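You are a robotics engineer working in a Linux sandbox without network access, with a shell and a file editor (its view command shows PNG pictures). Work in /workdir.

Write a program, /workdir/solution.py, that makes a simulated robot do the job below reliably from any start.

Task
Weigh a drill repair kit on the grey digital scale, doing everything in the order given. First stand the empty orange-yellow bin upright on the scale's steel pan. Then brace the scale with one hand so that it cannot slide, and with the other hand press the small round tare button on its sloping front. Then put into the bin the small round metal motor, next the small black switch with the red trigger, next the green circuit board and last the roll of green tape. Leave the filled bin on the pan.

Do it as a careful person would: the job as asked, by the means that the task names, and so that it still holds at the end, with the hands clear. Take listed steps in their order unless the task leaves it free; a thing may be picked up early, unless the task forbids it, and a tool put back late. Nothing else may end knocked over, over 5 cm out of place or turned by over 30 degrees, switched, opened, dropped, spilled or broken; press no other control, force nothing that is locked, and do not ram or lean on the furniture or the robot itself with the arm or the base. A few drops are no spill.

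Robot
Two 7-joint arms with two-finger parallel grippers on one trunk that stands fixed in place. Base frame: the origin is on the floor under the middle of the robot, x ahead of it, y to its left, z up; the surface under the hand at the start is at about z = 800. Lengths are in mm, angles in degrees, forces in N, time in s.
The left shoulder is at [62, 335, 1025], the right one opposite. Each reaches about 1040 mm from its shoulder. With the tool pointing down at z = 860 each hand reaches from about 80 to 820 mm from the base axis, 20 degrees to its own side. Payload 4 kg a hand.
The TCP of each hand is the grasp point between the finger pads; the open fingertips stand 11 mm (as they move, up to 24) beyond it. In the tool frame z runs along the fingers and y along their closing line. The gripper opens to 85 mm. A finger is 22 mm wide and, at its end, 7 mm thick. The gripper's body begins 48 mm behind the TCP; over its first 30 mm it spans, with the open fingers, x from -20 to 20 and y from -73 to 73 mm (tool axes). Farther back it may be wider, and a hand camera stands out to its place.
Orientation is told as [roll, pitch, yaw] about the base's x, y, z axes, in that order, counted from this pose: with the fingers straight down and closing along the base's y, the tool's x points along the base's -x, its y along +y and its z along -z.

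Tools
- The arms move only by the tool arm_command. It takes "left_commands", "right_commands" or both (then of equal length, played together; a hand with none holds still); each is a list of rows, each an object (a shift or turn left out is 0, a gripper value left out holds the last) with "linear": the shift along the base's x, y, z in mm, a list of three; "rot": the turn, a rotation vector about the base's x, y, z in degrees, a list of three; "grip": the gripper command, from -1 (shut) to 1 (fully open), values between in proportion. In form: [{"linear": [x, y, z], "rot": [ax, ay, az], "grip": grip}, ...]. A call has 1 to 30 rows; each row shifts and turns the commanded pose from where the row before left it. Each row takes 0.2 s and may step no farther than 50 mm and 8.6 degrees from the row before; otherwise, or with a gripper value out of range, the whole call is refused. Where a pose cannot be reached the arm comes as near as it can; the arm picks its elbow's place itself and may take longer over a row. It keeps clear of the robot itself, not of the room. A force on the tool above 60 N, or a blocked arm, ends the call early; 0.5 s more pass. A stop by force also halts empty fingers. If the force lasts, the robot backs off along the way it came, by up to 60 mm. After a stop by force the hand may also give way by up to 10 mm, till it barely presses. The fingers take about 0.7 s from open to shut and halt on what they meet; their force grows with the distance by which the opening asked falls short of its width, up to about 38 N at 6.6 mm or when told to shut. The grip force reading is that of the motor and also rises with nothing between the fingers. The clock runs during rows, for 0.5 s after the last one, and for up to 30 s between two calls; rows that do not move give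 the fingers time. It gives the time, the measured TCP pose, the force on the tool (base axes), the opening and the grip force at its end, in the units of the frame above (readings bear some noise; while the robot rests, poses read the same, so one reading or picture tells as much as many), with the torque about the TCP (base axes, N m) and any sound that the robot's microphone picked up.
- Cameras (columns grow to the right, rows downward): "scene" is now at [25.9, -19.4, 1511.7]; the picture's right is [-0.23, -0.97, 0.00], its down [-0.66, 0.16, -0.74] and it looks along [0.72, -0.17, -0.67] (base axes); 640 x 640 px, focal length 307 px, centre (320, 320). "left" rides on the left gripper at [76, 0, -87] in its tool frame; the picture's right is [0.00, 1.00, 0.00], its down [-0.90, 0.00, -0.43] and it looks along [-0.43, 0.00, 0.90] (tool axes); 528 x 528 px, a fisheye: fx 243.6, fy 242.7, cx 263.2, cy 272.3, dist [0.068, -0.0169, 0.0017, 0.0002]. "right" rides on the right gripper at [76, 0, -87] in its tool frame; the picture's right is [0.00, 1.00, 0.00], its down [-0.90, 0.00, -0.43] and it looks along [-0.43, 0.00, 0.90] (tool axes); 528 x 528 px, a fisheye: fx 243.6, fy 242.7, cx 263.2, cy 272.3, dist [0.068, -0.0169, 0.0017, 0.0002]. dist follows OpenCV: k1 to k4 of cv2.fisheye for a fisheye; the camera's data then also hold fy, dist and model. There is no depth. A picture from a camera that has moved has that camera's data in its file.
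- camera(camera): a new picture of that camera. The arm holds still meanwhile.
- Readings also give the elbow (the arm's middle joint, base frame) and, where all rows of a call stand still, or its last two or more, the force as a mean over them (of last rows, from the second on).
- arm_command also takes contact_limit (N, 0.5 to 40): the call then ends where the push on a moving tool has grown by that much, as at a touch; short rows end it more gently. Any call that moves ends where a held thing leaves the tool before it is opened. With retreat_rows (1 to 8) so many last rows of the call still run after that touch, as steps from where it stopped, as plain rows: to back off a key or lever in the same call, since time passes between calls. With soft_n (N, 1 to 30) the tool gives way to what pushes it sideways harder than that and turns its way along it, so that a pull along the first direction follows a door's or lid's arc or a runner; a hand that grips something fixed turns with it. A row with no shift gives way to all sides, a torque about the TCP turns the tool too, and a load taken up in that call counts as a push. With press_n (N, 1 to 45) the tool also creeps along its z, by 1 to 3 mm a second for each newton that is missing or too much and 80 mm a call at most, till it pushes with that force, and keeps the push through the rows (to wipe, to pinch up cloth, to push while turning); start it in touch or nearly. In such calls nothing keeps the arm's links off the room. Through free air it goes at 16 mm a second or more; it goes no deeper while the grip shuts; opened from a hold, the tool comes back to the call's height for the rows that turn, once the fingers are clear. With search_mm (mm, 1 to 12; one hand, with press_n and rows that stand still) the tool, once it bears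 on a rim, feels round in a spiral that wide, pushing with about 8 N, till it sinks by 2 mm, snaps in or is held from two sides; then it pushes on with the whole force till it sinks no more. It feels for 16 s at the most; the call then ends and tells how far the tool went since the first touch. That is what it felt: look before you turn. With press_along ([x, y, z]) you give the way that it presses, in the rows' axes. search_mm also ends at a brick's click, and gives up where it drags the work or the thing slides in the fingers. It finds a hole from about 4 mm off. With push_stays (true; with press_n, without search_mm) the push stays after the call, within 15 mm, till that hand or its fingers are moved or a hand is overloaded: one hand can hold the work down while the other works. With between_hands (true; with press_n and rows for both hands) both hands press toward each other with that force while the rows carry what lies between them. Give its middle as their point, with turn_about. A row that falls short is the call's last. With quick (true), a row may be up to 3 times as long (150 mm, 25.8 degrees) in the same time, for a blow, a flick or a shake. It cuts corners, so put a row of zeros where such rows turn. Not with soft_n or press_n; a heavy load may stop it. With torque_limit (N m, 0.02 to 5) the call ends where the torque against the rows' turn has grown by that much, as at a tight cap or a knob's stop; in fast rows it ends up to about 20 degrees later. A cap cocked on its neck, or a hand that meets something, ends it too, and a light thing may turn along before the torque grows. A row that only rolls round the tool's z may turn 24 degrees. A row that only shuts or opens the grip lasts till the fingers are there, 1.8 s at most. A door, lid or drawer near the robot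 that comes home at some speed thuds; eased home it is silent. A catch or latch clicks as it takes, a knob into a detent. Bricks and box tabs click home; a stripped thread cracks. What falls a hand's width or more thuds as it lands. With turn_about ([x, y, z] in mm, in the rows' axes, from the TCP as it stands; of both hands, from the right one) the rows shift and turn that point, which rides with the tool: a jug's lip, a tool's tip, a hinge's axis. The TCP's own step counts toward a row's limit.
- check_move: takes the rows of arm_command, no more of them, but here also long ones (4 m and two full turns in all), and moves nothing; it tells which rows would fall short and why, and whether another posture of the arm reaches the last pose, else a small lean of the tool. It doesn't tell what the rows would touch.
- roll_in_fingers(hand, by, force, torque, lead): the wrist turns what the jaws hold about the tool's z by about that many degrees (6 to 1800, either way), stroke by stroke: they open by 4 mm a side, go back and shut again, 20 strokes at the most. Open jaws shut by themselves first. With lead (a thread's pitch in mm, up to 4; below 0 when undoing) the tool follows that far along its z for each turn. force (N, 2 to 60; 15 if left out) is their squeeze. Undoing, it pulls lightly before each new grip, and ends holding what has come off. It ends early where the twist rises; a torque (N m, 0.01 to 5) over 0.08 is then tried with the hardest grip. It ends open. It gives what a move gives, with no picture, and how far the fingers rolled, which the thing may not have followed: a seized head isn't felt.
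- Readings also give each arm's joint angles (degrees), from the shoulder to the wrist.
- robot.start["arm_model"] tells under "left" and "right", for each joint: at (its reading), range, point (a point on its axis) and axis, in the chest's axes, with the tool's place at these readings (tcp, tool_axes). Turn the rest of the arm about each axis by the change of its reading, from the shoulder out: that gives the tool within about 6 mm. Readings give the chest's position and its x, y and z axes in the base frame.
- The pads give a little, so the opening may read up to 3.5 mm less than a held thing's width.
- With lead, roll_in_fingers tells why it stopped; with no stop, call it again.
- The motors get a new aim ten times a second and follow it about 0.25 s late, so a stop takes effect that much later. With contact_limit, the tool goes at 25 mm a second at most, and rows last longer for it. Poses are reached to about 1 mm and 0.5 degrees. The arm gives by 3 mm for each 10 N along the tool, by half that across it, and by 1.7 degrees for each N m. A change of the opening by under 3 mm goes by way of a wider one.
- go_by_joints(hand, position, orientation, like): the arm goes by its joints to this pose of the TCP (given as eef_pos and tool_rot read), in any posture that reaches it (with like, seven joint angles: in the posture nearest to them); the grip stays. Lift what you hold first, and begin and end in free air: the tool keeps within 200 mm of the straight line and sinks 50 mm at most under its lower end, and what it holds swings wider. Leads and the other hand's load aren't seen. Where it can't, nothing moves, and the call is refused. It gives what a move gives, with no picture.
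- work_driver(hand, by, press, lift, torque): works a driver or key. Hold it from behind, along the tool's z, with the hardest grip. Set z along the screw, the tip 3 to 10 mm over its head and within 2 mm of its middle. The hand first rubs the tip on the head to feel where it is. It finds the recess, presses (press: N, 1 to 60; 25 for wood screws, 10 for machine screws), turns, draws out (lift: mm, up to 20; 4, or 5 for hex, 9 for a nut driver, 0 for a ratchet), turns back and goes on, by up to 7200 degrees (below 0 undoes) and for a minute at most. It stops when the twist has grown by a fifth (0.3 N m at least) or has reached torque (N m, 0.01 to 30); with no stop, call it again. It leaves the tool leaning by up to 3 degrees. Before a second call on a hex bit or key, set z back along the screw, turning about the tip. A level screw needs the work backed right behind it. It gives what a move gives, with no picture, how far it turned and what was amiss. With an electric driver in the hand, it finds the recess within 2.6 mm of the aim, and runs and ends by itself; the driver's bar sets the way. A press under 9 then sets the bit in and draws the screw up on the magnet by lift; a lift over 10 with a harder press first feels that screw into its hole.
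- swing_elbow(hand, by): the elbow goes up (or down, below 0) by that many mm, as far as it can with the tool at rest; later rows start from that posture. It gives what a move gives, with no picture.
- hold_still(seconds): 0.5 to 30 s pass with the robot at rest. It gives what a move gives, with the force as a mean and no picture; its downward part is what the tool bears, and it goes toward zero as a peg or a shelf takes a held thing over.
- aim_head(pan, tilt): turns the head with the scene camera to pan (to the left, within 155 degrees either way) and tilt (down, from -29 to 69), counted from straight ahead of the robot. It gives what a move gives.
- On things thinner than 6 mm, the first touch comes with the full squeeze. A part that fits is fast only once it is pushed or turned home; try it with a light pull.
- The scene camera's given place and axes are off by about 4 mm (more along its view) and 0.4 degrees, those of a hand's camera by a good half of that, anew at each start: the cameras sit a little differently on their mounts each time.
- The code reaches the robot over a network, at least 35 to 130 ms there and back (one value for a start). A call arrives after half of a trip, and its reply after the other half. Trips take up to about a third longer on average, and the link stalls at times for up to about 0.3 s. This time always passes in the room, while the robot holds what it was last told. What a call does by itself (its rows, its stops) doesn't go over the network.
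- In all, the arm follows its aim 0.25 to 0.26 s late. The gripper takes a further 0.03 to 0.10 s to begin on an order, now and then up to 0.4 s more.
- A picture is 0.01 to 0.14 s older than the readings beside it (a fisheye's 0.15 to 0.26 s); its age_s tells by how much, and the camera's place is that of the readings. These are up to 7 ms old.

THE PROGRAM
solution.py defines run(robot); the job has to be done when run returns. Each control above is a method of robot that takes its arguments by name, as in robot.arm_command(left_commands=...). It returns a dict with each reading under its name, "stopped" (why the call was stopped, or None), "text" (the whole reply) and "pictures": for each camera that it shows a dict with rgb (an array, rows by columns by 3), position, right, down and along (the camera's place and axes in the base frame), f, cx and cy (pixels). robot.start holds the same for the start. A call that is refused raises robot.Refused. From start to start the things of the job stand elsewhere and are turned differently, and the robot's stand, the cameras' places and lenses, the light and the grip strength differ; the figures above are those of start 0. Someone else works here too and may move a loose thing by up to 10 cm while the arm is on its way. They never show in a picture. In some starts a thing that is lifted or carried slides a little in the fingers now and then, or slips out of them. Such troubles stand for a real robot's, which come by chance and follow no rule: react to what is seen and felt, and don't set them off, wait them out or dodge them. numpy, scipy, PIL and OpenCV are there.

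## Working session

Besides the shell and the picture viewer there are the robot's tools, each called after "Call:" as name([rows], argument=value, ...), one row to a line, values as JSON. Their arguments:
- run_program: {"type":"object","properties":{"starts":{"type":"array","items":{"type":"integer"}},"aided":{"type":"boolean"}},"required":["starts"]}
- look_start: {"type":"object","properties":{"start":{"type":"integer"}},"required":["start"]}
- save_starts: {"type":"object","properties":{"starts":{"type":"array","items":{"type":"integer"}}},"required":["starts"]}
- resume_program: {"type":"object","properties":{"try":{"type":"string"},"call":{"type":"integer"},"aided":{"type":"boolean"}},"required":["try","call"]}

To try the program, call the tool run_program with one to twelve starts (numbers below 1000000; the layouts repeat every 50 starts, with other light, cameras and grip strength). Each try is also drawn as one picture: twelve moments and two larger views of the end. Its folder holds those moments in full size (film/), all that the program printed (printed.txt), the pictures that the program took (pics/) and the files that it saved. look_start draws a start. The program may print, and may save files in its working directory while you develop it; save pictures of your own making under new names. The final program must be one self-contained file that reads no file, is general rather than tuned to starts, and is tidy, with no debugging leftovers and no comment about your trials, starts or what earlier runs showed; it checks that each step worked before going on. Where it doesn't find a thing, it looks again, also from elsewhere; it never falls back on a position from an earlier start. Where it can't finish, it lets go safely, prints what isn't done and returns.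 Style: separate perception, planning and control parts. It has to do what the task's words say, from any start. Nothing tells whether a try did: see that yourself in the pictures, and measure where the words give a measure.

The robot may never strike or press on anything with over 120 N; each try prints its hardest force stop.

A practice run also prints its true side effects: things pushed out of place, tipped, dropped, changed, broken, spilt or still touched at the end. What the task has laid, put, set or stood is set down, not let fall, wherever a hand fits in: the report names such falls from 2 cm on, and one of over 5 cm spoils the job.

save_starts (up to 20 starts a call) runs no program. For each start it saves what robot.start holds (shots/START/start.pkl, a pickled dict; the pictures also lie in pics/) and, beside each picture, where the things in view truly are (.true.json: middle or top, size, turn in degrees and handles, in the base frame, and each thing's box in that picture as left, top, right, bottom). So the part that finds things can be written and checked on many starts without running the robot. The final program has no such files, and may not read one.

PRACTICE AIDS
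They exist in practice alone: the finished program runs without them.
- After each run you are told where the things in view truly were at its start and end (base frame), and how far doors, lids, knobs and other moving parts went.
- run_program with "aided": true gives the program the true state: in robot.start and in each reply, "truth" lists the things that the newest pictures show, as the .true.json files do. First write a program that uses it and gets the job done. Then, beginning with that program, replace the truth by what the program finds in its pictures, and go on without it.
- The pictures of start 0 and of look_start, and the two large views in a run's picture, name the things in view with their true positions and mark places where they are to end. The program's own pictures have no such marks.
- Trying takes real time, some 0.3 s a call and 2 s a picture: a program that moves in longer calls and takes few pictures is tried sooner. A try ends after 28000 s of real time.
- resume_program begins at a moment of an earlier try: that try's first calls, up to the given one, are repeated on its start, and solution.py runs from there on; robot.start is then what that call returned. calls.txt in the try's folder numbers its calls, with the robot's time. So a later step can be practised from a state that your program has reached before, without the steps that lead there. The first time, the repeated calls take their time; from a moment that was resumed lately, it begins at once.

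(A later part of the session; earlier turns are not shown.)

Call:
run_program(starts=[7,11,15,34], aided=true)

```text
start 7: the program ran to its end; ended at 530 s after 237 calls; force stops 0; side effects: motor was dropped, not set down; switch was dropped, not set down; drill motor was let fall 7 cm into its place; trigger switch was let fall 9 cm into its place; picture: runs/012_start7/film.png
truly, at the start (base frame, mm): parts bin middle [574.0, -264.0, 825.0], turned 44.0 degrees; counting scale pan top [700.0, 74.0, 905.0], turned -90.0 degrees; counting scale middle [680.0, 74.0, 1010.0], turned -90.0 degrees; counting scale tare button middle [536.0, 14.0, 864.0], slid to -0.0 (shut 0.0, open 2.0); drill motor middle [404.0, 320.0, 828.0], turned -163.0 degrees; trigger switch middle [250.0, 174.0, 809.0], turned 143.0 degrees; controller board middle [359.0, -311.0, 809.0], turned -2.0 degrees; insulating tape middle [400.0, -135.0, 809.0], turned -98.0 degrees; motor pinion middle [404.0, 320.0, 872.0], slid to 0.0 (shut 0.0, open 6.0); switch trigger middle [222.0, 192.0, 810.0], slid to -0.0 (shut 0.0, open 7.0); crib counter first drawer middle [388.0, 50.0, 696.0], slid to 0.0 (shut 0.0, open 320.0); top left small parts cabinet drawer middle [835.0, -305.0, 1048.0], slid to 0.0 (shut 0.0, open 125.0)
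truly, at the end (base frame, mm): parts bin middle [702.0, 76.0, 930.0], turned 75.0 degrees; counting scale pan top [700.0, 74.0, 905.0], turned -90.0 degrees; counting scale middle [680.0, 74.0, 1010.0], turned -90.0 degrees; counting scale tare button middle [536.0, 14.0, 864.0], slid to -0.0 (shut 0.0, open 2.0); drill motor middle [675.0, 147.0, 936.0], turned 100.0 degrees; trigger switch middle [709.0, 57.0, 917.0], turned -4.0 degrees; controller board middle [458.0, -117.0, 812.0], turned -158.0 degrees; insulating tape middle [400.0, -135.0, 809.0], turned -98.0 degrees
truly, parts that move: counting scale tare button slides from 0 (shut) to 2 (open) mm: -0 at the start, -0 to 2 on the way, -0 at the end; motor pinion slides from 0 (shut) to 6 (open) mm: 0 at the start, 0 to 0 on the way, 0 at the end; switch trigger slides from 0 (shut) to 7 (open) mm: -0 at the start, -0 to -0 on the way, -0 at the end; crib counter first drawer slides from 0 (shut) to 320 (open) mm: 0 at the start, 0 to 0 on the way, 0 at the end; top left small parts cabinet drawer slides from 0 (shut) to 125 (open) mm: 0 at the start, 0 to 0 on the way, 0 at the end; third left small parts cabinet drawer slides from 0 (shut) to 125 (open) mm: 0 at the start, 0 to 0 on the way, 0 at the end; second left small parts cabinet drawer slides from 0 (shut) to 125 (open) mm: 0 at the start, 0 to 0 on the way, 0 at the end; third second small parts cabinet drawer slides from 0 (shut) to 125 (open) mm: 0 at the start, 0 to 0 on the way, 0 at the end
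15 the bin is not where it was seen
  drop bin 0.75 hand [ -52 -137  201] -> [-34 -82 130] t 0
31 the bin has slipped out of the fingers
  drop motor 0.83 hand [-14  73 249] -> [-27  71 136] t 0
81 the motor has slipped out of the fingers
  drop switch 0.91 hand [  4 -37 226] -> [  7 -19 117] t 0
99 the switch has slipped out of the fingers
112 the board has slipped out of the fingers
119 the fingers have missed the board
  drop board 0.61 hand [-183 -112  188] -> [-244 -193   12] t 175
149 the board has slipped out of the fingers
169 the board cannot be found
187 the board cannot be found
205 the board cannot be found
220 the board is no longer where it was
234 the board is no longer where it was
Stopped because the board is no longer where it was. Not done: put the board into the bin; put the tape into the bin; leave the filled bin wholly on the pan.

start 11: the program ran to its end; ended at 325 s after 145 calls; force stops 0; side effects: motor was dropped, not set down; drill motor was let fall 5 cm into its place; picture: runs/012_start11/film.png
truly, at the start (base frame, mm): parts bin middle [643.0, -381.0, 825.0], turned 126.0 degrees; counting scale pan top [850.0, 78.0, 905.0], turned -90.0 degrees; counting scale middle [830.0, 78.0, 1010.0], turned -90.0 degrees; drill motor middle [513.0, 256.0, 828.0], turned -52.0 degrees; trigger switch middle [496.0, 105.0, 809.0], turned 179.0 degrees; controller board middle [658.0, -156.0, 809.0], turned -53.0 degrees; insulating tape middle [436.0, 17.0, 809.0], turned -113.0 degrees; motor pinion middle [513.0, 256.0, 872.0], slid to 0.0 (shut 0.0, open 6.0); switch trigger middle [463.0, 102.0, 809.0], slid to -0.0 (shut 0.0, open 7.0); crib counter first drawer middle [538.0, -200.0, 696.0], slid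 to 0.0 (shut 0.0, open 320.0)
truly, at the end (base frame, mm): parts bin middle [832.0, 124.0, 930.0], turned 89.0 degrees; counting scale pan top [854.0, 111.0, 905.0], turned -90.0 degrees; counting scale middle [834.0, 111.0, 1010.0], turned -90.0 degrees; counting scale tare button middle [690.0, 53.0, 864.0], slid to -0.0 (shut 0.0, open 2.0); drill motor middle [831.0, 189.0, 936.0], turned -85.0 degrees; trigger switch middle [780.0, -145.0, 809.0], turned 93.0 degrees; controller board middle [660.0, -157.0, 809.0], turned -53.0 degrees; insulating tape middle [436.0, 17.0, 809.0], turned -113.0 degrees
truly, parts that move: motor pinion slides from 0 (shut) to 6 (open) mm: 0 at the start, 0 to 0 on the way, 0 at the end; switch trigger slides from 0 (shut) to 7 (open) mm: -0 at the start, -0 to -0 on the way, -0 at the end; crib counter first drawer slides from 0 (shut) to 320 (open) mm: 0 at the start, 0 to 0 on the way, 0 at the end; counting scale tare button slides from 0 (shut) to 2 (open) mm: -0 at the start, -0 to 2 on the way, -0 at the end; third left small parts cabinet drawer slides from 0 (shut) to 125 (open) mm: 0 at the start, 0 to 0 on the way, 0 at the end; second left small parts cabinet drawer slides from 0 (shut) to 125 (open) mm: 0 at the start, 0 to 0 on the way, 0 at the end; bottom left small parts cabinet drawer slides from 0 (shut) to 125 (open) mm: 0 at the start, 0 to 0 on the way, 0 at the end; top left small parts cabinet drawer slides from 0 (shut) to 125 (open) mm: 0 at the start, 0 to 0 on the way, 0 at the end
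  drop bin 0.52 hand [-174 -287  180] -> [-260 -198   38] t 7
23 the bin has slipped out of the fingers
  drop motor 0.84 hand [ -5  68 249] -> [-25  78 136] t 0
78 the motor has slipped out of the fingers
  drop switch 0.65 hand [ -74 -160  172] -> [ -69 -223    9] t 180
95 the switch has slipped out of the fingers
112 the right arm falls short
114 the right arm falls short
116 the right arm falls short
118 the right arm falls short
120 the right arm falls short
122 the right arm falls short
124 the right arm falls short
126 the right arm falls short
128 the right arm falls short
130 the right arm falls short
132 the right arm falls short
135 the switch cannot be put back
137 the right arm falls short
Stopped because the right arm falls short. Not done: put the switch into the bin; put the board into the bin; put the tape into the bin; leave the filled bin wholly on the pan.

start 15: the program ran to its end; ended at 298 s after 134 calls; force stops 0; side effects: motor was dropped, not set down; stock board was dropped, not set down; bat tape was dropped, not set down; drill motor was let fall 7 cm into its place; controller board was let fall 6 cm into its place; insulating tape was let fall 8 cm into its place; picture: runs/012_start15/film.png
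truly, at the start (base frame, mm): parts bin middle [532.0, -433.0, 825.0], turned 48.0 degrees; counting scale pan top [886.0, 126.0, 905.0], turned -88.0 degrees; counting scale middle [866.0, 125.0, 1010.0], turned -88.0 degrees; counting scale tare button middle [725.0, 59.0, 864.0], slid to -0.0 (shut 0.0, open 2.0); drill motor middle [611.0, 285.0, 828.0], turned 110.0 degrees; trigger switch middle [427.0, 27.0, 809.0], turned 126.0 degrees; controller board middle [624.0, -92.0, 809.0], turned -1.0 degrees; insulating tape middle [600.0, 92.0, 809.0], turned 162.0 degrees; motor pinion middle [611.0, 285.0, 872.0], slid to 0.0 (shut 0.0, open 6.0); switch trigger middle [405.0, 52.0, 809.0], slid to -0.0 (shut 0.0, open 7.0)
truly, at the end (base frame, mm): parts bin middle [873.0, 145.0, 930.0], turned 87.0 degrees; counting scale pan top [886.0, 126.0, 905.0], turned -88.0 degrees; counting scale middle [866.0, 125.0, 1010.0], turned -88.0 degrees; counting scale tare button middle [725.0, 59.0, 864.0], slid to -0.0 (shut 0.0, open 2.0); drill motor middle [841.0, 203.0, 927.0], turned -14.0 degrees; trigger switch middle [893.0, 92.0, 917.0], turned -27.0 degrees; controller board middle [842.0, 92.0, 927.0], turned -27.0 degrees; insulating tape middle [888.0, 156.0, 917.0], turned 116.0 degrees
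truly, parts that move: counting scale tare button slides from 0 (shut) to 2 (open) mm: -0 at the start, -0 to 2 on the way, -0 at the end; motor pinion slides from 0 (shut) to 6 (open) mm: 0 at the start, 0 to 0 on the way, 0 at the end; switch trigger slides from 0 (shut) to 7 (open) mm: -0 at the start, -0 to -0 on the way, -0 at the end; crib counter first drawer slides from 0 (shut) to 320 (open) mm: 0 at the start, 0 to 0 on the way, 0 at the end; third left small parts cabinet drawer slides from 0 (shut) to 125 (open) mm: 0 at the start, 0 to 0 on the way, 0 at the end; second left small parts cabinet drawer slides from 0 (shut) to 125 (open) mm: 0 at the start, 0 to 0 on the way, 0 at the end; bottom left small parts cabinet drawer slides from 0 (shut) to 125 (open) mm: 0 at the start, 0 to 0 on the way, 0 at the end; top left small parts cabinet drawer slides from 0 (shut) to 125 (open) mm: 0 at the start, 0 to 0 on the way, 0 at the end
  drop bin 0.78 hand [-54  50 178] -> [-63 -50 130] t 0
  drop motor 0.81 hand [ -3  75 249] -> [-44  75 127] t 90
61 the motor has slipped out of the fingers
  drop switch 0.7 hand [-123   10  211] -> [-264   39    9] t 0
78 the switch has slipped out of the fingers
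  drop board 0.83 hand [-38   3 213] -> [-47 -36 127] t 17
113 the board has slipped out of the fingers
  drop tape 0.95 hand [ -5  36 222] -> [  2  26 117] t 0
130 the tape has slipped out of the fingers

start 34: the program ran to its end; ended at 461 s after 214 calls; force stops 0; side effects: none; picture: runs/012_start34/film.png
truly, at the start (base frame, mm): parts bin middle [525.0, -366.0, 825.0], turned 113.0 degrees; counting scale pan top [739.0, -42.0, 905.0], turned -99.0 degrees; counting scale middle [719.0, -39.0, 1010.0], turned -99.0 degrees; counting scale tare button middle [568.0, -77.0, 864.0], slid to -0.0 (shut 0.0, open 2.0); drill motor middle [352.0, 331.0, 828.0], turned -9.0 degrees; trigger switch middle [246.0, 335.0, 809.0], turned -156.0 degrees; controller board middle [358.0, -139.0, 809.0], turned 34.0 degrees; insulating tape middle [357.0, 223.0, 809.0], turned -3.0 degrees; motor pinion middle [352.0, 331.0, 872.0], slid to 0.0 (shut 0.0, open 6.0); switch trigger middle [217.0, 319.0, 810.0], slid to -0.0 (shut 0.0, open 7.0); crib counter first drawer middle [388.0, -100.0, 696.0], slid to 0.0 (shut 0.0, open 320.0)
truly, at the end (base frame, mm): parts bin middle [726.0, -52.0, 930.0], turned 81.0 degrees; counting scale pan top [739.0, -42.0, 905.0], turned -99.0 degrees; counting scale middle [719.0, -39.0, 1010.0], turned -99.0 degrees; counting scale tare button middle [568.0, -77.0, 864.0], slid to -0.0 (shut 0.0, open 2.0); drill motor middle [551.0, 158.0, 819.0], turned -88.0 degrees; trigger switch middle [698.0, 11.0, 917.0], turned -9.0 degrees; controller board middle [702.0, -101.0, 917.0], turned -10.0 degrees; insulating tape middle [765.0, -3.0, 939.0], turned -122.0 degrees
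truly, parts that move: counting scale tare button slides from 0 (shut) to 2 (open) mm: -0 at the start, -0 to 2 on the way, -0 at the end; motor pinion slides from 0 (shut) to 6 (open) mm: 0 at the start, 0 to 0 on the way, -0 at the end; switch trigger slides from 0 (shut) to 7 (open) mm: -0 at the start, -0 to -0 on the way, -0 at the end; crib counter first drawer slides from 0 (shut) to 320 (open) mm: 0 at the start, 0 to 0 on the way, 0 at the end; third left small parts cabinet drawer slides from 0 (shut) to 125 (open) mm: 0 at the start, 0 to 0 on the way, 0 at the end; second left small parts cabinet drawer slides from 0 (shut) to 125 (open) mm: 0 at the start, 0 to 0 on the way, 0 at the end; bottom left small parts cabinet drawer slides from 0 (shut) to 125 (open) mm: 0 at the start, 0 to 0 on the way, 0 at the end; third second small parts cabinet drawer slides from 0 (shut) to 125 (open) mm: 0 at the start, 0 to 0 on the way, 0 at the end
17 the bin has slipped out of the fingers
28 the bin has slipped out of the fingers
38 the fingers have missed the bin
  drop bin 0.48 hand [-118 -246  180] -> [-247 -230   25] t 0
54 the bin has slipped out of the fingers
  drop motor 0.61 hand [-100  143  204] -> [-219  165   19] t 90
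108 the motor has slipped out of the fingers
  drop switch 0.36 hand [-361  356   64] -> [-394  358    9] t 0
126 the switch has slipped out of the fingers
  drop board 0.71 hand [-115  -81  226] -> [-253 -142    9] t 0
158 the board has slipped out of the fingers
  drop tape 0.82 hand [ -7  59 207] -> [-43 115 136] t 90
191 the tape has slipped out of the fingers
```

```bash
cd /workdir; ls; ls dev; wc -l dev/p*.py; cat dev/mk_dev.sh dev/mk_slip.sh dev/x_slip.py dev/spy.py dev/ctx.py
```

```text
__pycache__
dev
pics
runs
shots
solution.py
start0
a.txt
again_t0.pkl
again_t9.pkl
avg.py
b.txt
bak3
base.py
crops.py
crops2.py
ctx.py
data.py
edit.py
ev.py
ev_again.py
ev_chg.py
ev_fit.py
ev_hand.py
ev_lump.py
ev_lying.py
ev_lying2.py
ev_lying3.py
ev_more.py
ev_prop.py
ev_survey.py
ev_tumb.py
geo.py
lay.py
m0.png
m1.png
m2.png
mk_aided.sh
mk_dev.sh
mk_slip.sh
mont.py
p0_head.bak
p0_head.py
p1_see.bak
p1_see.py
p1_truth.py
p2_plan.bak
p2_plan.py
p3_control.py
p4_job.bak
p4_job.py
rep_again.py
show_fit.py
show_true.py
spy.py
t.py
t0.txt
t1.txt
tplan.py
tplan2.py
tumbled.py
x_drop.py
x_slip.py
  224 dev/p0_head.py
  379 dev/p1_see.py
   18 dev/p1_truth.py
  394 dev/p2_plan.py
  125 dev/p3_control.py
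  490 dev/p4_job.py
 1630 total
cd /workdir/dev; python3 - <<'PY'
parts=[open(f).read().strip('\n') for f in ('p0_head.py','p1_see.py','p2_plan.py','p3_control.py','p4_job.py')]
src='\n\n\n'.join(parts)+'\n'
open('../solution.py','w').write(src+open('spy.py').read())
PY
python3 -m py_compile ../solution.py && echo built
bash /workdir/dev/mk_dev.sh; echo "_WHICH=$1; _RANGE=$2; _SEED=${3:-0}" >> /workdir/solution.py; cat /workdir/dev/x_slip.py >> /workdir/solution.py; python3 -m py_compile /workdir/solution.py

_DROP=set(_WHICH); _go=Handler.go
def _dropping_go(self,hand,goal):
    name=self.load and self.load.hold.hand==hand and self.load.origin.shape.name
    if name in _DROP and goal.at[2]>960:
        _DROP.discard(name); A=self.arms; cmd=A.command
        rng=np.random.default_rng(int(abs(goal.at[0]*71+goal.at[1]*13))+_SEED); share=rng.uniform(*_RANGE)
        def cut(h,rows,**kw):
            del A.command
            k=max(1,int(share*len(rows))); rows=[dict(r) for r in rows[:k+2]]
            rows[min(k,len(rows)-1)]['grip']=min(1.0,2*(A.opening(h)+(40 if name=='bin' else 20))/85-1)
            cmd(h,rows); A.wait(1.0); z=A.pose(h).at; A.set_opening(h,0.0); A.wait(1.0); A.picture(h); t=_TRUE[name]
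            print('  drop',name,round(share,2),'hand',np.round(self.bench.scale.to_own(z)).astype(int),'->',np.round(self.bench.scale.to_own(t['centre'])).astype(int),'t',t['tilt'])
            return False
        A.command=cut
    return _go(self,hand,goal)
Handler.go=_dropping_go

import pickle as _pickle, sys as _sys, time as _time, traceback as _tb
_LOG=open('log.txt','w'); _print=print
def log(*a):
    _print(*a,file=_LOG,flush=True)
    if a[0]=='SETBACK': _print(_SPY[0].n,*a[1:])
def print(*a):
    log('>>>',*a)
    if not str(a[0]).startswith('The bin stands'): _print(*a)
_SPY=[]; _TRUE={}
class _Spy:
    SHORT={'drill motor':'motor','trigger switch':'switch','controller board':'board','insulating tape':'tape','parts bin':'bin','counting scale pan':'pan','counting scale tare button':'button'}
    def __init__(s, r):
        s.r=r; s.start=r.start; s.Refused=r.Refused; s.n=0; s.meta=[]; s.last=r.start; s.seen={}
    def __getattr__(s, name):
        def call(**kw):
            s.n+=1
            f=_sys._getframe(1); tag=[]
            while f and f.f_code.co_name!='run':
                if f.f_code.co_name not in ('command','call','<listcomp>','<genexpr>','picture','persist','picture_past_load'): tag.append(f.f_code.co_name)
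                f=f.f_back
            tag='/'.join(tag[::-1])
            try: out=getattr(s.r,name)(**kw)
            except s.r.Refused as e: print(s.n,tag,'REFUSED',e); raise
            if name=='camera':
                ch=''
                for t in out.get('truth') or []:
                    k=s.SHORT.get(t['name'])
                    if k:
                        _TRUE[k]=t
                        v=(tuple(t.get('centre') or t.get('top')),t.get('yaw'),t.get('tilt'),t.get('now') if k=='button' else None)
                        if s.seen.get(k)!=v: ch+=f' {k}:{[int(x) for x in v[0]]} y{v[1]} t{v[2]}'+(f' now{v[3]}' if k=='button' else '')
                        s.seen[k]=v
                log(s.n,tag,'PIC',kw['camera'],ch)
                s.meta.append(dict(n=s.n,tag=tag,camera=kw['camera'],truth=out.get('truth'),reading={k:v for k,v in s.last.items() if k not in('pictures','text','truth','arm_model')}))
            else:
                s.last=out
                h=kw.get('hand') or ('left' if 'left_commands' in kw else 'right')
                q=[int(round(x)) for x in out[h+'_joint angles']]
                st=(out['stopped'] or '').split('\n')[0][:90]
                extra=[l for l in out['text'].split('\n') if 'sound' in l or 'heard' in l or 'short' in l]
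                log(s.n,tag,h[0].upper(),'t',out['clock'],out[h+'_eef_pos'],[int(round(x)) for x in out[h+'_tool_rot']],'F',out[h+'_ft_force'],'op',out[h+'_opening'],'q',q,st,*[e[:160] for e in extra])
            return out
        return call
_note=Bench.note
def _noted(self,th):
    t=_TRUE.get(th.shape.name); e=''
    if t: e=f"err {np.round(th.at[:2]-t['centre'][:2],1)} {wrap(th.yaw-t['yaw']):.0f} t{t['tilt']}"
    log('      note',th.shape.name,SHAPES[th.shape.name].index(th.shape),np.round(th.at),round(th.yaw),f's{th.score:.2f}',e); _note(self,th)
Bench.note=_noted
_set=Handler.set_down
def _setdown(self,goal,**kw):
    hold=self.load.hold; feel=self.arms.feel_toward
    def spy(hand,place,force):
        r=feel(hand,place,force); log('      SET',goal.shape.name,r,np.round(self.arms.pose(hand).at-holding(hold,goal).at,1)); return r
    self.arms.feel_toward=spy
    try: return _set(self,goal,**kw)
    finally: del self.arms.feel_toward
Handler.set_down=_setdown
_run=run
def run(robot):
    spy=_Spy(robot); _SPY.append(spy); t0=_time.process_time()
    try: _run(spy)
    except Exception: print(_tb.format_exc())
    log('CPU',_time.process_time()-t0)
    _pickle.dump(spy.meta,open('meta.pkl','wb'))
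import sys,re
d=sys.argv[1]; a,b=int(sys.argv[2]),int(sys.argv[3]); cur=0
for l in open(f'/workdir/runs/{d}/log.txt'):
    m=re.match(r'(\d+) ',l)
    if m: cur=int(m.group(1))
    if a<=cur<=b:
        l=l.rstrip().replace('put_into_bin/','').replace('stand_bin_on_pan','sbp')
        if len(sys.argv)<5: l=re.sub(r' q \[[^\]]*\]','',l)
        print(l.replace(' (left hand)','').replace(' (right hand)','').replace('the force on the tool changed by as much as','F')[:200])
```

```bash
cd /workdir; cat dev/p0_head.py
```

```text
"""Weighs a drill repair kit: bin on the pan, tare with the scale braced, four parts into the bin.

Lengths are in mm, angles in degrees, forces in N; places are in the robot's base frame.
The file has five parts: models of the things, perception, planning, control and the job.
"""
import copy
import itertools
from collections import namedtuple

import cv2
import numpy as np
from scipy.optimize import minimize
from scipy.spatial.transform import Rotation, Slerp

# =====================================================================================
# Models: geometry of the things and of the robot
# =====================================================================================

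TABLE = 800.0
UP = np.array([0.0, 0.0, 1.0])
HANDS = ("left", "right")
SIDE = {"left": 1.0, "right": -1.0}


def wrap(angle):
    return (angle + 180.0) % 360.0 - 180.0


def unit(vector):
    return vector / (np.linalg.norm(vector, axis=-1, keepdims=True) + 1e-9)


def level(heading):
    """Horizontal unit vector(s) with that heading."""
    angle = np.radians(heading)
    return np.stack([np.cos(angle), np.sin(angle), np.zeros_like(angle)], axis=-1)


def turned(points, yaw):
    """Points turned about the vertical."""
    points = np.asarray(points, float)
    return (points[..., :1] * level(yaw) + points[..., 1:2] * level(np.add(yaw, 90.0))
            + points[..., 2:] * UP)


def tool_axes(heading, tilt):
    """Tool axes (as columns): the camera's side faces `heading` and the fingers lean that way by `tilt`."""
    heading, tilt = np.broadcast_arrays(np.asarray(heading, float), np.radians(tilt))
    ahead, cos, sin = level(heading), np.cos(tilt)[..., None], np.sin(tilt)[..., None]
    x, z = ahead * cos + UP * sin, ahead * sin - UP * cos
    return np.stack([x, np.cross(z, x), z], axis=-1)


ToolPose = namedtuple("ToolPose", "at heading tilt")


class Block(namedtuple("Block", "x y half_x half_y low high top side form rise", defaults=("", "", "box", 0.0))):
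    """A piece of a thing: a box, an upright drum or a lying roller, with the materials of its top and sides.

    The top of a box may rise along x; `high` is then its height at the upper end.
    """

    def rings(self):
        """The two end outlines whose hull is the block."""
        if self.form == "box":
            across = np.array([[1.0, 1.0], [-1.0, 1.0], [-1.0, -1.0], [1.0, -1.0]])
        else:
            across = level(np.arange(0.0, 360.0, 15.0))[:, :2]
        one = np.ones(len(across))
        if self.form == "roller":
            middle, radius = (self.low + self.high) / 2, (self.high - self.low) / 2
            return [np.column_stack([one * (self.x + end * self.half_x), self.y + across[:, 0] * self.half_y,
                                     middle + across[:, 1] * radius]) for end in (-1, 1)]
        flat = across * [self.half_x, self.half_y] + [self.x, self.y]
        top = self.high + self.rise * self.half_x * (across[:, 0] - 1)
        return [np.column_stack([flat, z]) for z in (np.minimum(self.low, top), top)]


# Where the fingers take a thing: the point between the pads, the heading of the hand (None: any),
# the width there and how high the fingertips stay above the surface under the thing.
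Grip = namedtuple("Grip", "x y z heading width tips")

# One way in which a thing can rest: the height of its main face, what it looks like (from the bottom up),
# the turn after which it looks the same again (0: any), the room it takes and where to grip it.
Shape = namedtuple("Shape", "name face looks period bulk grips")


class Thing:
    """A shape resting on a level surface, with its own origin at `at` and turned by `yaw`."""

    def __init__(self, shape, at, yaw, score=0.0):
        self.shape, self.at, self.yaw, self.score = shape, np.array(at, float), float(wrap(yaw)), score

    def to_base(self, points):
        return self.at + turned(points, self.yaw)

    def to_own(self, points):
        return turned(np.asarray(points, float) - self.at, -self.yaw)

    def moved_with(self, before, after):
        """The thing as it stands when what carries it has moved from `before` to `after`."""
        return Thing(self.shape, after.to_base(before.to_own(self.at)), self.yaw + after.yaw - before.yaw)

    def on_bench(self):
        return self.at[2] < TABLE + PAN_HEIGHT / 2

    def prisms(self, blocks=None):
        """Blocks as rows of x, y, yaw, half sizes, corner radius, rise and top in the base frame."""
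        return np.array([[*self.to_base([b.x, b.y, 0.0])[:2], self.yaw, b.half_x, b.half_y,
                          b.half_x if b.form == "drum" else 0.0, b.rise, self.at[2] + b.high]
                         for b in (self.shape.bulk if blocks is None else blocks)])


BIN_HALF, BIN_HEIGHT, BIN_WALL = np.array([100.0, 70.0]), 50.0, 3.0
BIN = Shape("bin", BIN_HEIGHT,
            [Block(0, 0, *BIN_HALF, 0, 46, "orange", "orange"), Block(0, 0, *BIN_HALF + 2, 46, BIN_HEIGHT, "orange", "orange")],
            180, [Block(0, 0, *BIN_HALF, 0, BIN_HEIGHT)],
            [grip for side in (-1, 1) for tips in (22, 31) for share in (0, -0.25, 0.25, -0.5, 0.5)
             for grip in (Grip(100 * share, side * 68.5, 40, 0, BIN_WALL, tips),
                          Grip(side * 98.5, 70 * share, 40, 90, BIN_WALL, tips))])


def bin_walls(height, thickness):
    """The bin's two short walls and its two long ones, thickened outward."""
    x, y = BIN_HALF - BIN_WALL + thickness / 2
    return ([Block(side * x, 0, thickness / 2, y + thickness / 2, 0, height) for side in (-1, 1)]
            + [Block(0, side * y, x + thickness / 2, thickness / 2, 0, height) for side in (-1, 1)])


MOTOR = Shape("motor", 57,
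              [Block(0, 0, 18.5, 18.5, 0, 50, "steel", "steel", "drum"), Block(0, 0, 17.3, 17.3, 57, 57, "metal", "metal", "drum")]
              + [Block(x, y, 2 + abs(y) / 6, 2 + abs(x) / 6, 57, 57, "iron", "iron") for x, y in ((12, 0), (0, 12), (-12, 0), (0, -12))]
              + [Block(0, 0, 5.5, 5.5, 66, 77, "iron", "iron", "drum")],
              90, [Block(0, 0, 19, 19, 0, 70, form="drum")], [Grip(0, 0, 42, None, 38, 28)])
SWITCH = Shape("switch", 18,
               [Block(32.5, 4, 6, 14, 3, 15, "red", "red"), Block(0, 0.5, 16.5, 20.5, 0, 18, "dark", "dark"),
                Block(-1.5, 3.7, 10.8, 12.5, 18, 21.5, "plate", "plate")],
               360, [Block(11, 0, 28, 22, 0, 21)], [Grip(0, 0, 12, 0, 42, tips) for tips in (4, 8)])
BOARD = Shape("board", 6,
              [Block(0, 0, 35, 23, 0, 2, "green", "green"), Block(0.5, 0, 4.5, 20.5, 2, 4, "gold", "gold"),
               Block(23, -11.5, 8, 7, 2, 4, "gold", "gold"), Block(-20, 0, 12.5, 20, 2, 17, "fins", "fins")],
              360, [Block(0, 0, 35, 23, 0, 18)], [Grip(-20, 0, 12, 0, 40, 6)])
TAPE = Shape("tape", 19,
             [Block(0, 0, 31, 31, 0, 19, "green", "green", "drum"), Block(0, 0, 21, 21, 19, 19, "gold", "gold", "drum"),
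              Block(0, 0, 17.5, 17.5, 19, 19, "hole", "hole", "drum")],
             0, [Block(0, 0, 31, 31, 0, 19, form="drum")], [Grip(0, 0, 12, None, 62, tips) for tips in (4, 8)])

# The other ways in which the parts may come to rest after a fall.
MOTOR_LYING = Shape("motor", 19,
                    [Block(0, 0, 28, 18.5, 0.5, 37.5, "steel", "steel", "roller"), Block(-25, 0, 3.5, 18, 1, 37, "dark", "dark", "roller"),
                     Block(-18, 0, 3.5, 13, 35, 35, "shine", "shine"), Block(22, 0, 6.5, 13, 35, 35, "shine", "shine"),
                     Block(43, 0, 5.5, 5.5, 13.5, 24.5, "iron", "iron", "roller")],
                    360, [Block(10, 0, 39, 19, 0, 38)], [Grip(0, 0, 19, 0, 38, tips) for tips in (5, 9)])
SWITCH_FLIPPED = SWITCH._replace(looks=[block._replace(y=-block.y) for block in SWITCH.looks[:2]])
SWITCH_ON_SIDE = Shape("switch", 30, [Block(32.5, 0, 6, 6, 7, 33, "red", "red"), Block(0, 0, 16.5, 9, 0, 42, "dark", "dark")],
                       360, [Block(11, 0, 28, 11, 0, 42)], [Grip(0, 0, 24, 0, 18, tips) for tips in (10, 20)])
SWITCH_ON_END = Shape("switch", 40, [Block(0, 0, 21, 9, 0, 33, "dark", "dark"), Block(4, 0, 14, 6, 43, 55, "red", "red")],
                      360, [Block(0, 0, 21, 11, 0, 55)], [Grip(0, 0, 20, 0, 18, 8)])
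BOARD_FLIPPED = Shape("board", 17, [Block(0, 0, 35, 23, 14, 17, "green", "green"), Block(0, 0, 31, 19, 17, 17, "dark", "dark")],
                      180, [Block(0, 0, 35, 23, 0, 20)], [Grip(0, 0, 14, 0, 46, 4)])
BOARD_ON_EDGE = Shape("board", 30, [Block(0, -8, 35, 1.5, 0, 46, "green", "green"), Block(0, 1, 25, 7, 3, 43, "fins", "fins")],
                      360, [Block(0, 0, 35, 10, 0, 46)], [Grip(0, 0, 26, 0, 18, 14)])
TAPE_ON_EDGE = Shape("tape", 31, [Block(0, 0, 9.5, 31, 0, 62, "green", "green", "roller")],
                     180, [Block(0, 0, 11, 31, 0, 62)], [Grip(0, 0, 38, 90, 19, 22)])

# The shapes of each thing; the first is the one in which it is laid out.
SHAPES = {"bin": [BIN], "tape": [TAPE, TAPE_ON_EDGE], "board": [BOARD, BOARD_FLIPPED, BOARD_ON_EDGE],
          "switch": [SWITCH, SWITCH_FLIPPED, SWITCH_ON_SIDE, SWITCH_ON_END], "motor": [MOTOR, MOTOR_LYING]}
PARTS = ("motor", "switch", "board", "tape")

# The scale's own frame lies on the table under the pan's middle; x points to its back, y to its left.
PAN_HALF, PAN_HEIGHT = np.array([114.0, 158.0]), 105.0
SLOPE = np.radians(31.0)
BUTTON = np.array([-165.0, -60.0, 66.0])
BUTTON_AXIS = np.array([np.sin(SLOPE), 0.0, -np.cos(SLOPE)])
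DIGITS = np.array([120.0, 0.0, 381.0])
HOUSING = [Block(0, 0, 120, 150, 12, 88, "paint", "shade"), Block(-160, 0, 40, 150, 12, 88, "paint", "shade", rise=np.tan(SLOPE))]
PAN = Block(0, 0, *PAN_HALF, 98, PAN_HEIGHT, "pan", "pan")
MAST = [Block(137, 0, 13, 13, 88, 330, "paint", "paint", "drum"), Block(140, 0, 24, 88, 320, 420)]
SCALE = Shape("scale", PAN_HEIGHT, HOUSING + [MAST[0]._replace(high=150), PAN], 360, [PAN] + HOUSING, [])
KEY = Shape("button", BUTTON[2], [Block(2.5, 0, 8, 8.5, 68, 71, "iron", "iron", "drum", np.tan(SLOPE))], 360, [], [])


def size_of(shape):
    return max(max(abs(block.x) + block.half_x, abs(block.y) + block.half_y) for block in shape.looks)


def is_round(shape):
    return shape.bulk[0].form == "drum"


def slope_point(x, y):
    """The point of the scale's sloping front above (x, y), in the scale's frame."""
    return np.array([x, y, 40.0 + (x + 200.0) * np.tan(SLOPE)])


UPPER_ARM, FOREARM, HAND_LENGTH, FULL_OPENING = 420.8, 314.3, 309.5, 85.0


def shoulder(hand):
    return np.array([62.0, 332.0 * SIDE[hand], 1025.0])


def tip_reach(opening):
    """How far the fingertips stand beyond the TCP."""
    return np.sqrt(57.15 ** 2 - (opening / 2 - 4.9) ** 2) - 32.5


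def hand_balls(opening):
    """The hand up to the wrist as balls in the tool frame: rows of x, y, z and radius."""
    tip, pad = tip_reach(opening), opening / 2
    knuckle_y, knuckle_z = np.interp(opening, [0, 50, 85], [55, 62, 62]), np.interp(opening, [0, 85], [-60, -86])
    rods = [((0, 0, -120), (0, 0, -200), 39, 4), ((0, 0, -225), (0, 0, -HAND_LENGTH), 47, 3),
            ((0, -22, -68), (0, 22, -68), 20, 3), ((0, -22, -90), (0, 22, -90), 21, 3),
            ((58, 0, -112), (82, 0, -99), 22, 2), ((68, -30, -154), (68, 30, -154), 18, 4)]
    for s, f in itertools.product((-1, 1), (-1, 1)):
        rods += [((s * 8, f * (pad + 3.5), tip - 3), (s * 8, f * (pad + 3.5), tip - 36), 3.5, 6),
                 ((s * 4, f * (pad + 6.5), tip - 11), (s * 4, f * (pad + 6.5), tip - 40), 6, 4),
                 ((s * 6, f * (pad + 24), tip - 48), (s * 6, f * knuckle_y, knuckle_z), 7.5, 7),
                 ((s * 12.5, f * (pad + 8), tip - 50), (s * 12.5, f * 13, -77), 7, 5)]
    return np.vstack([np.column_stack([np.linspace(a, b, count), np.full(count, radius)])
                      for a, b, radius, count in rods])
```

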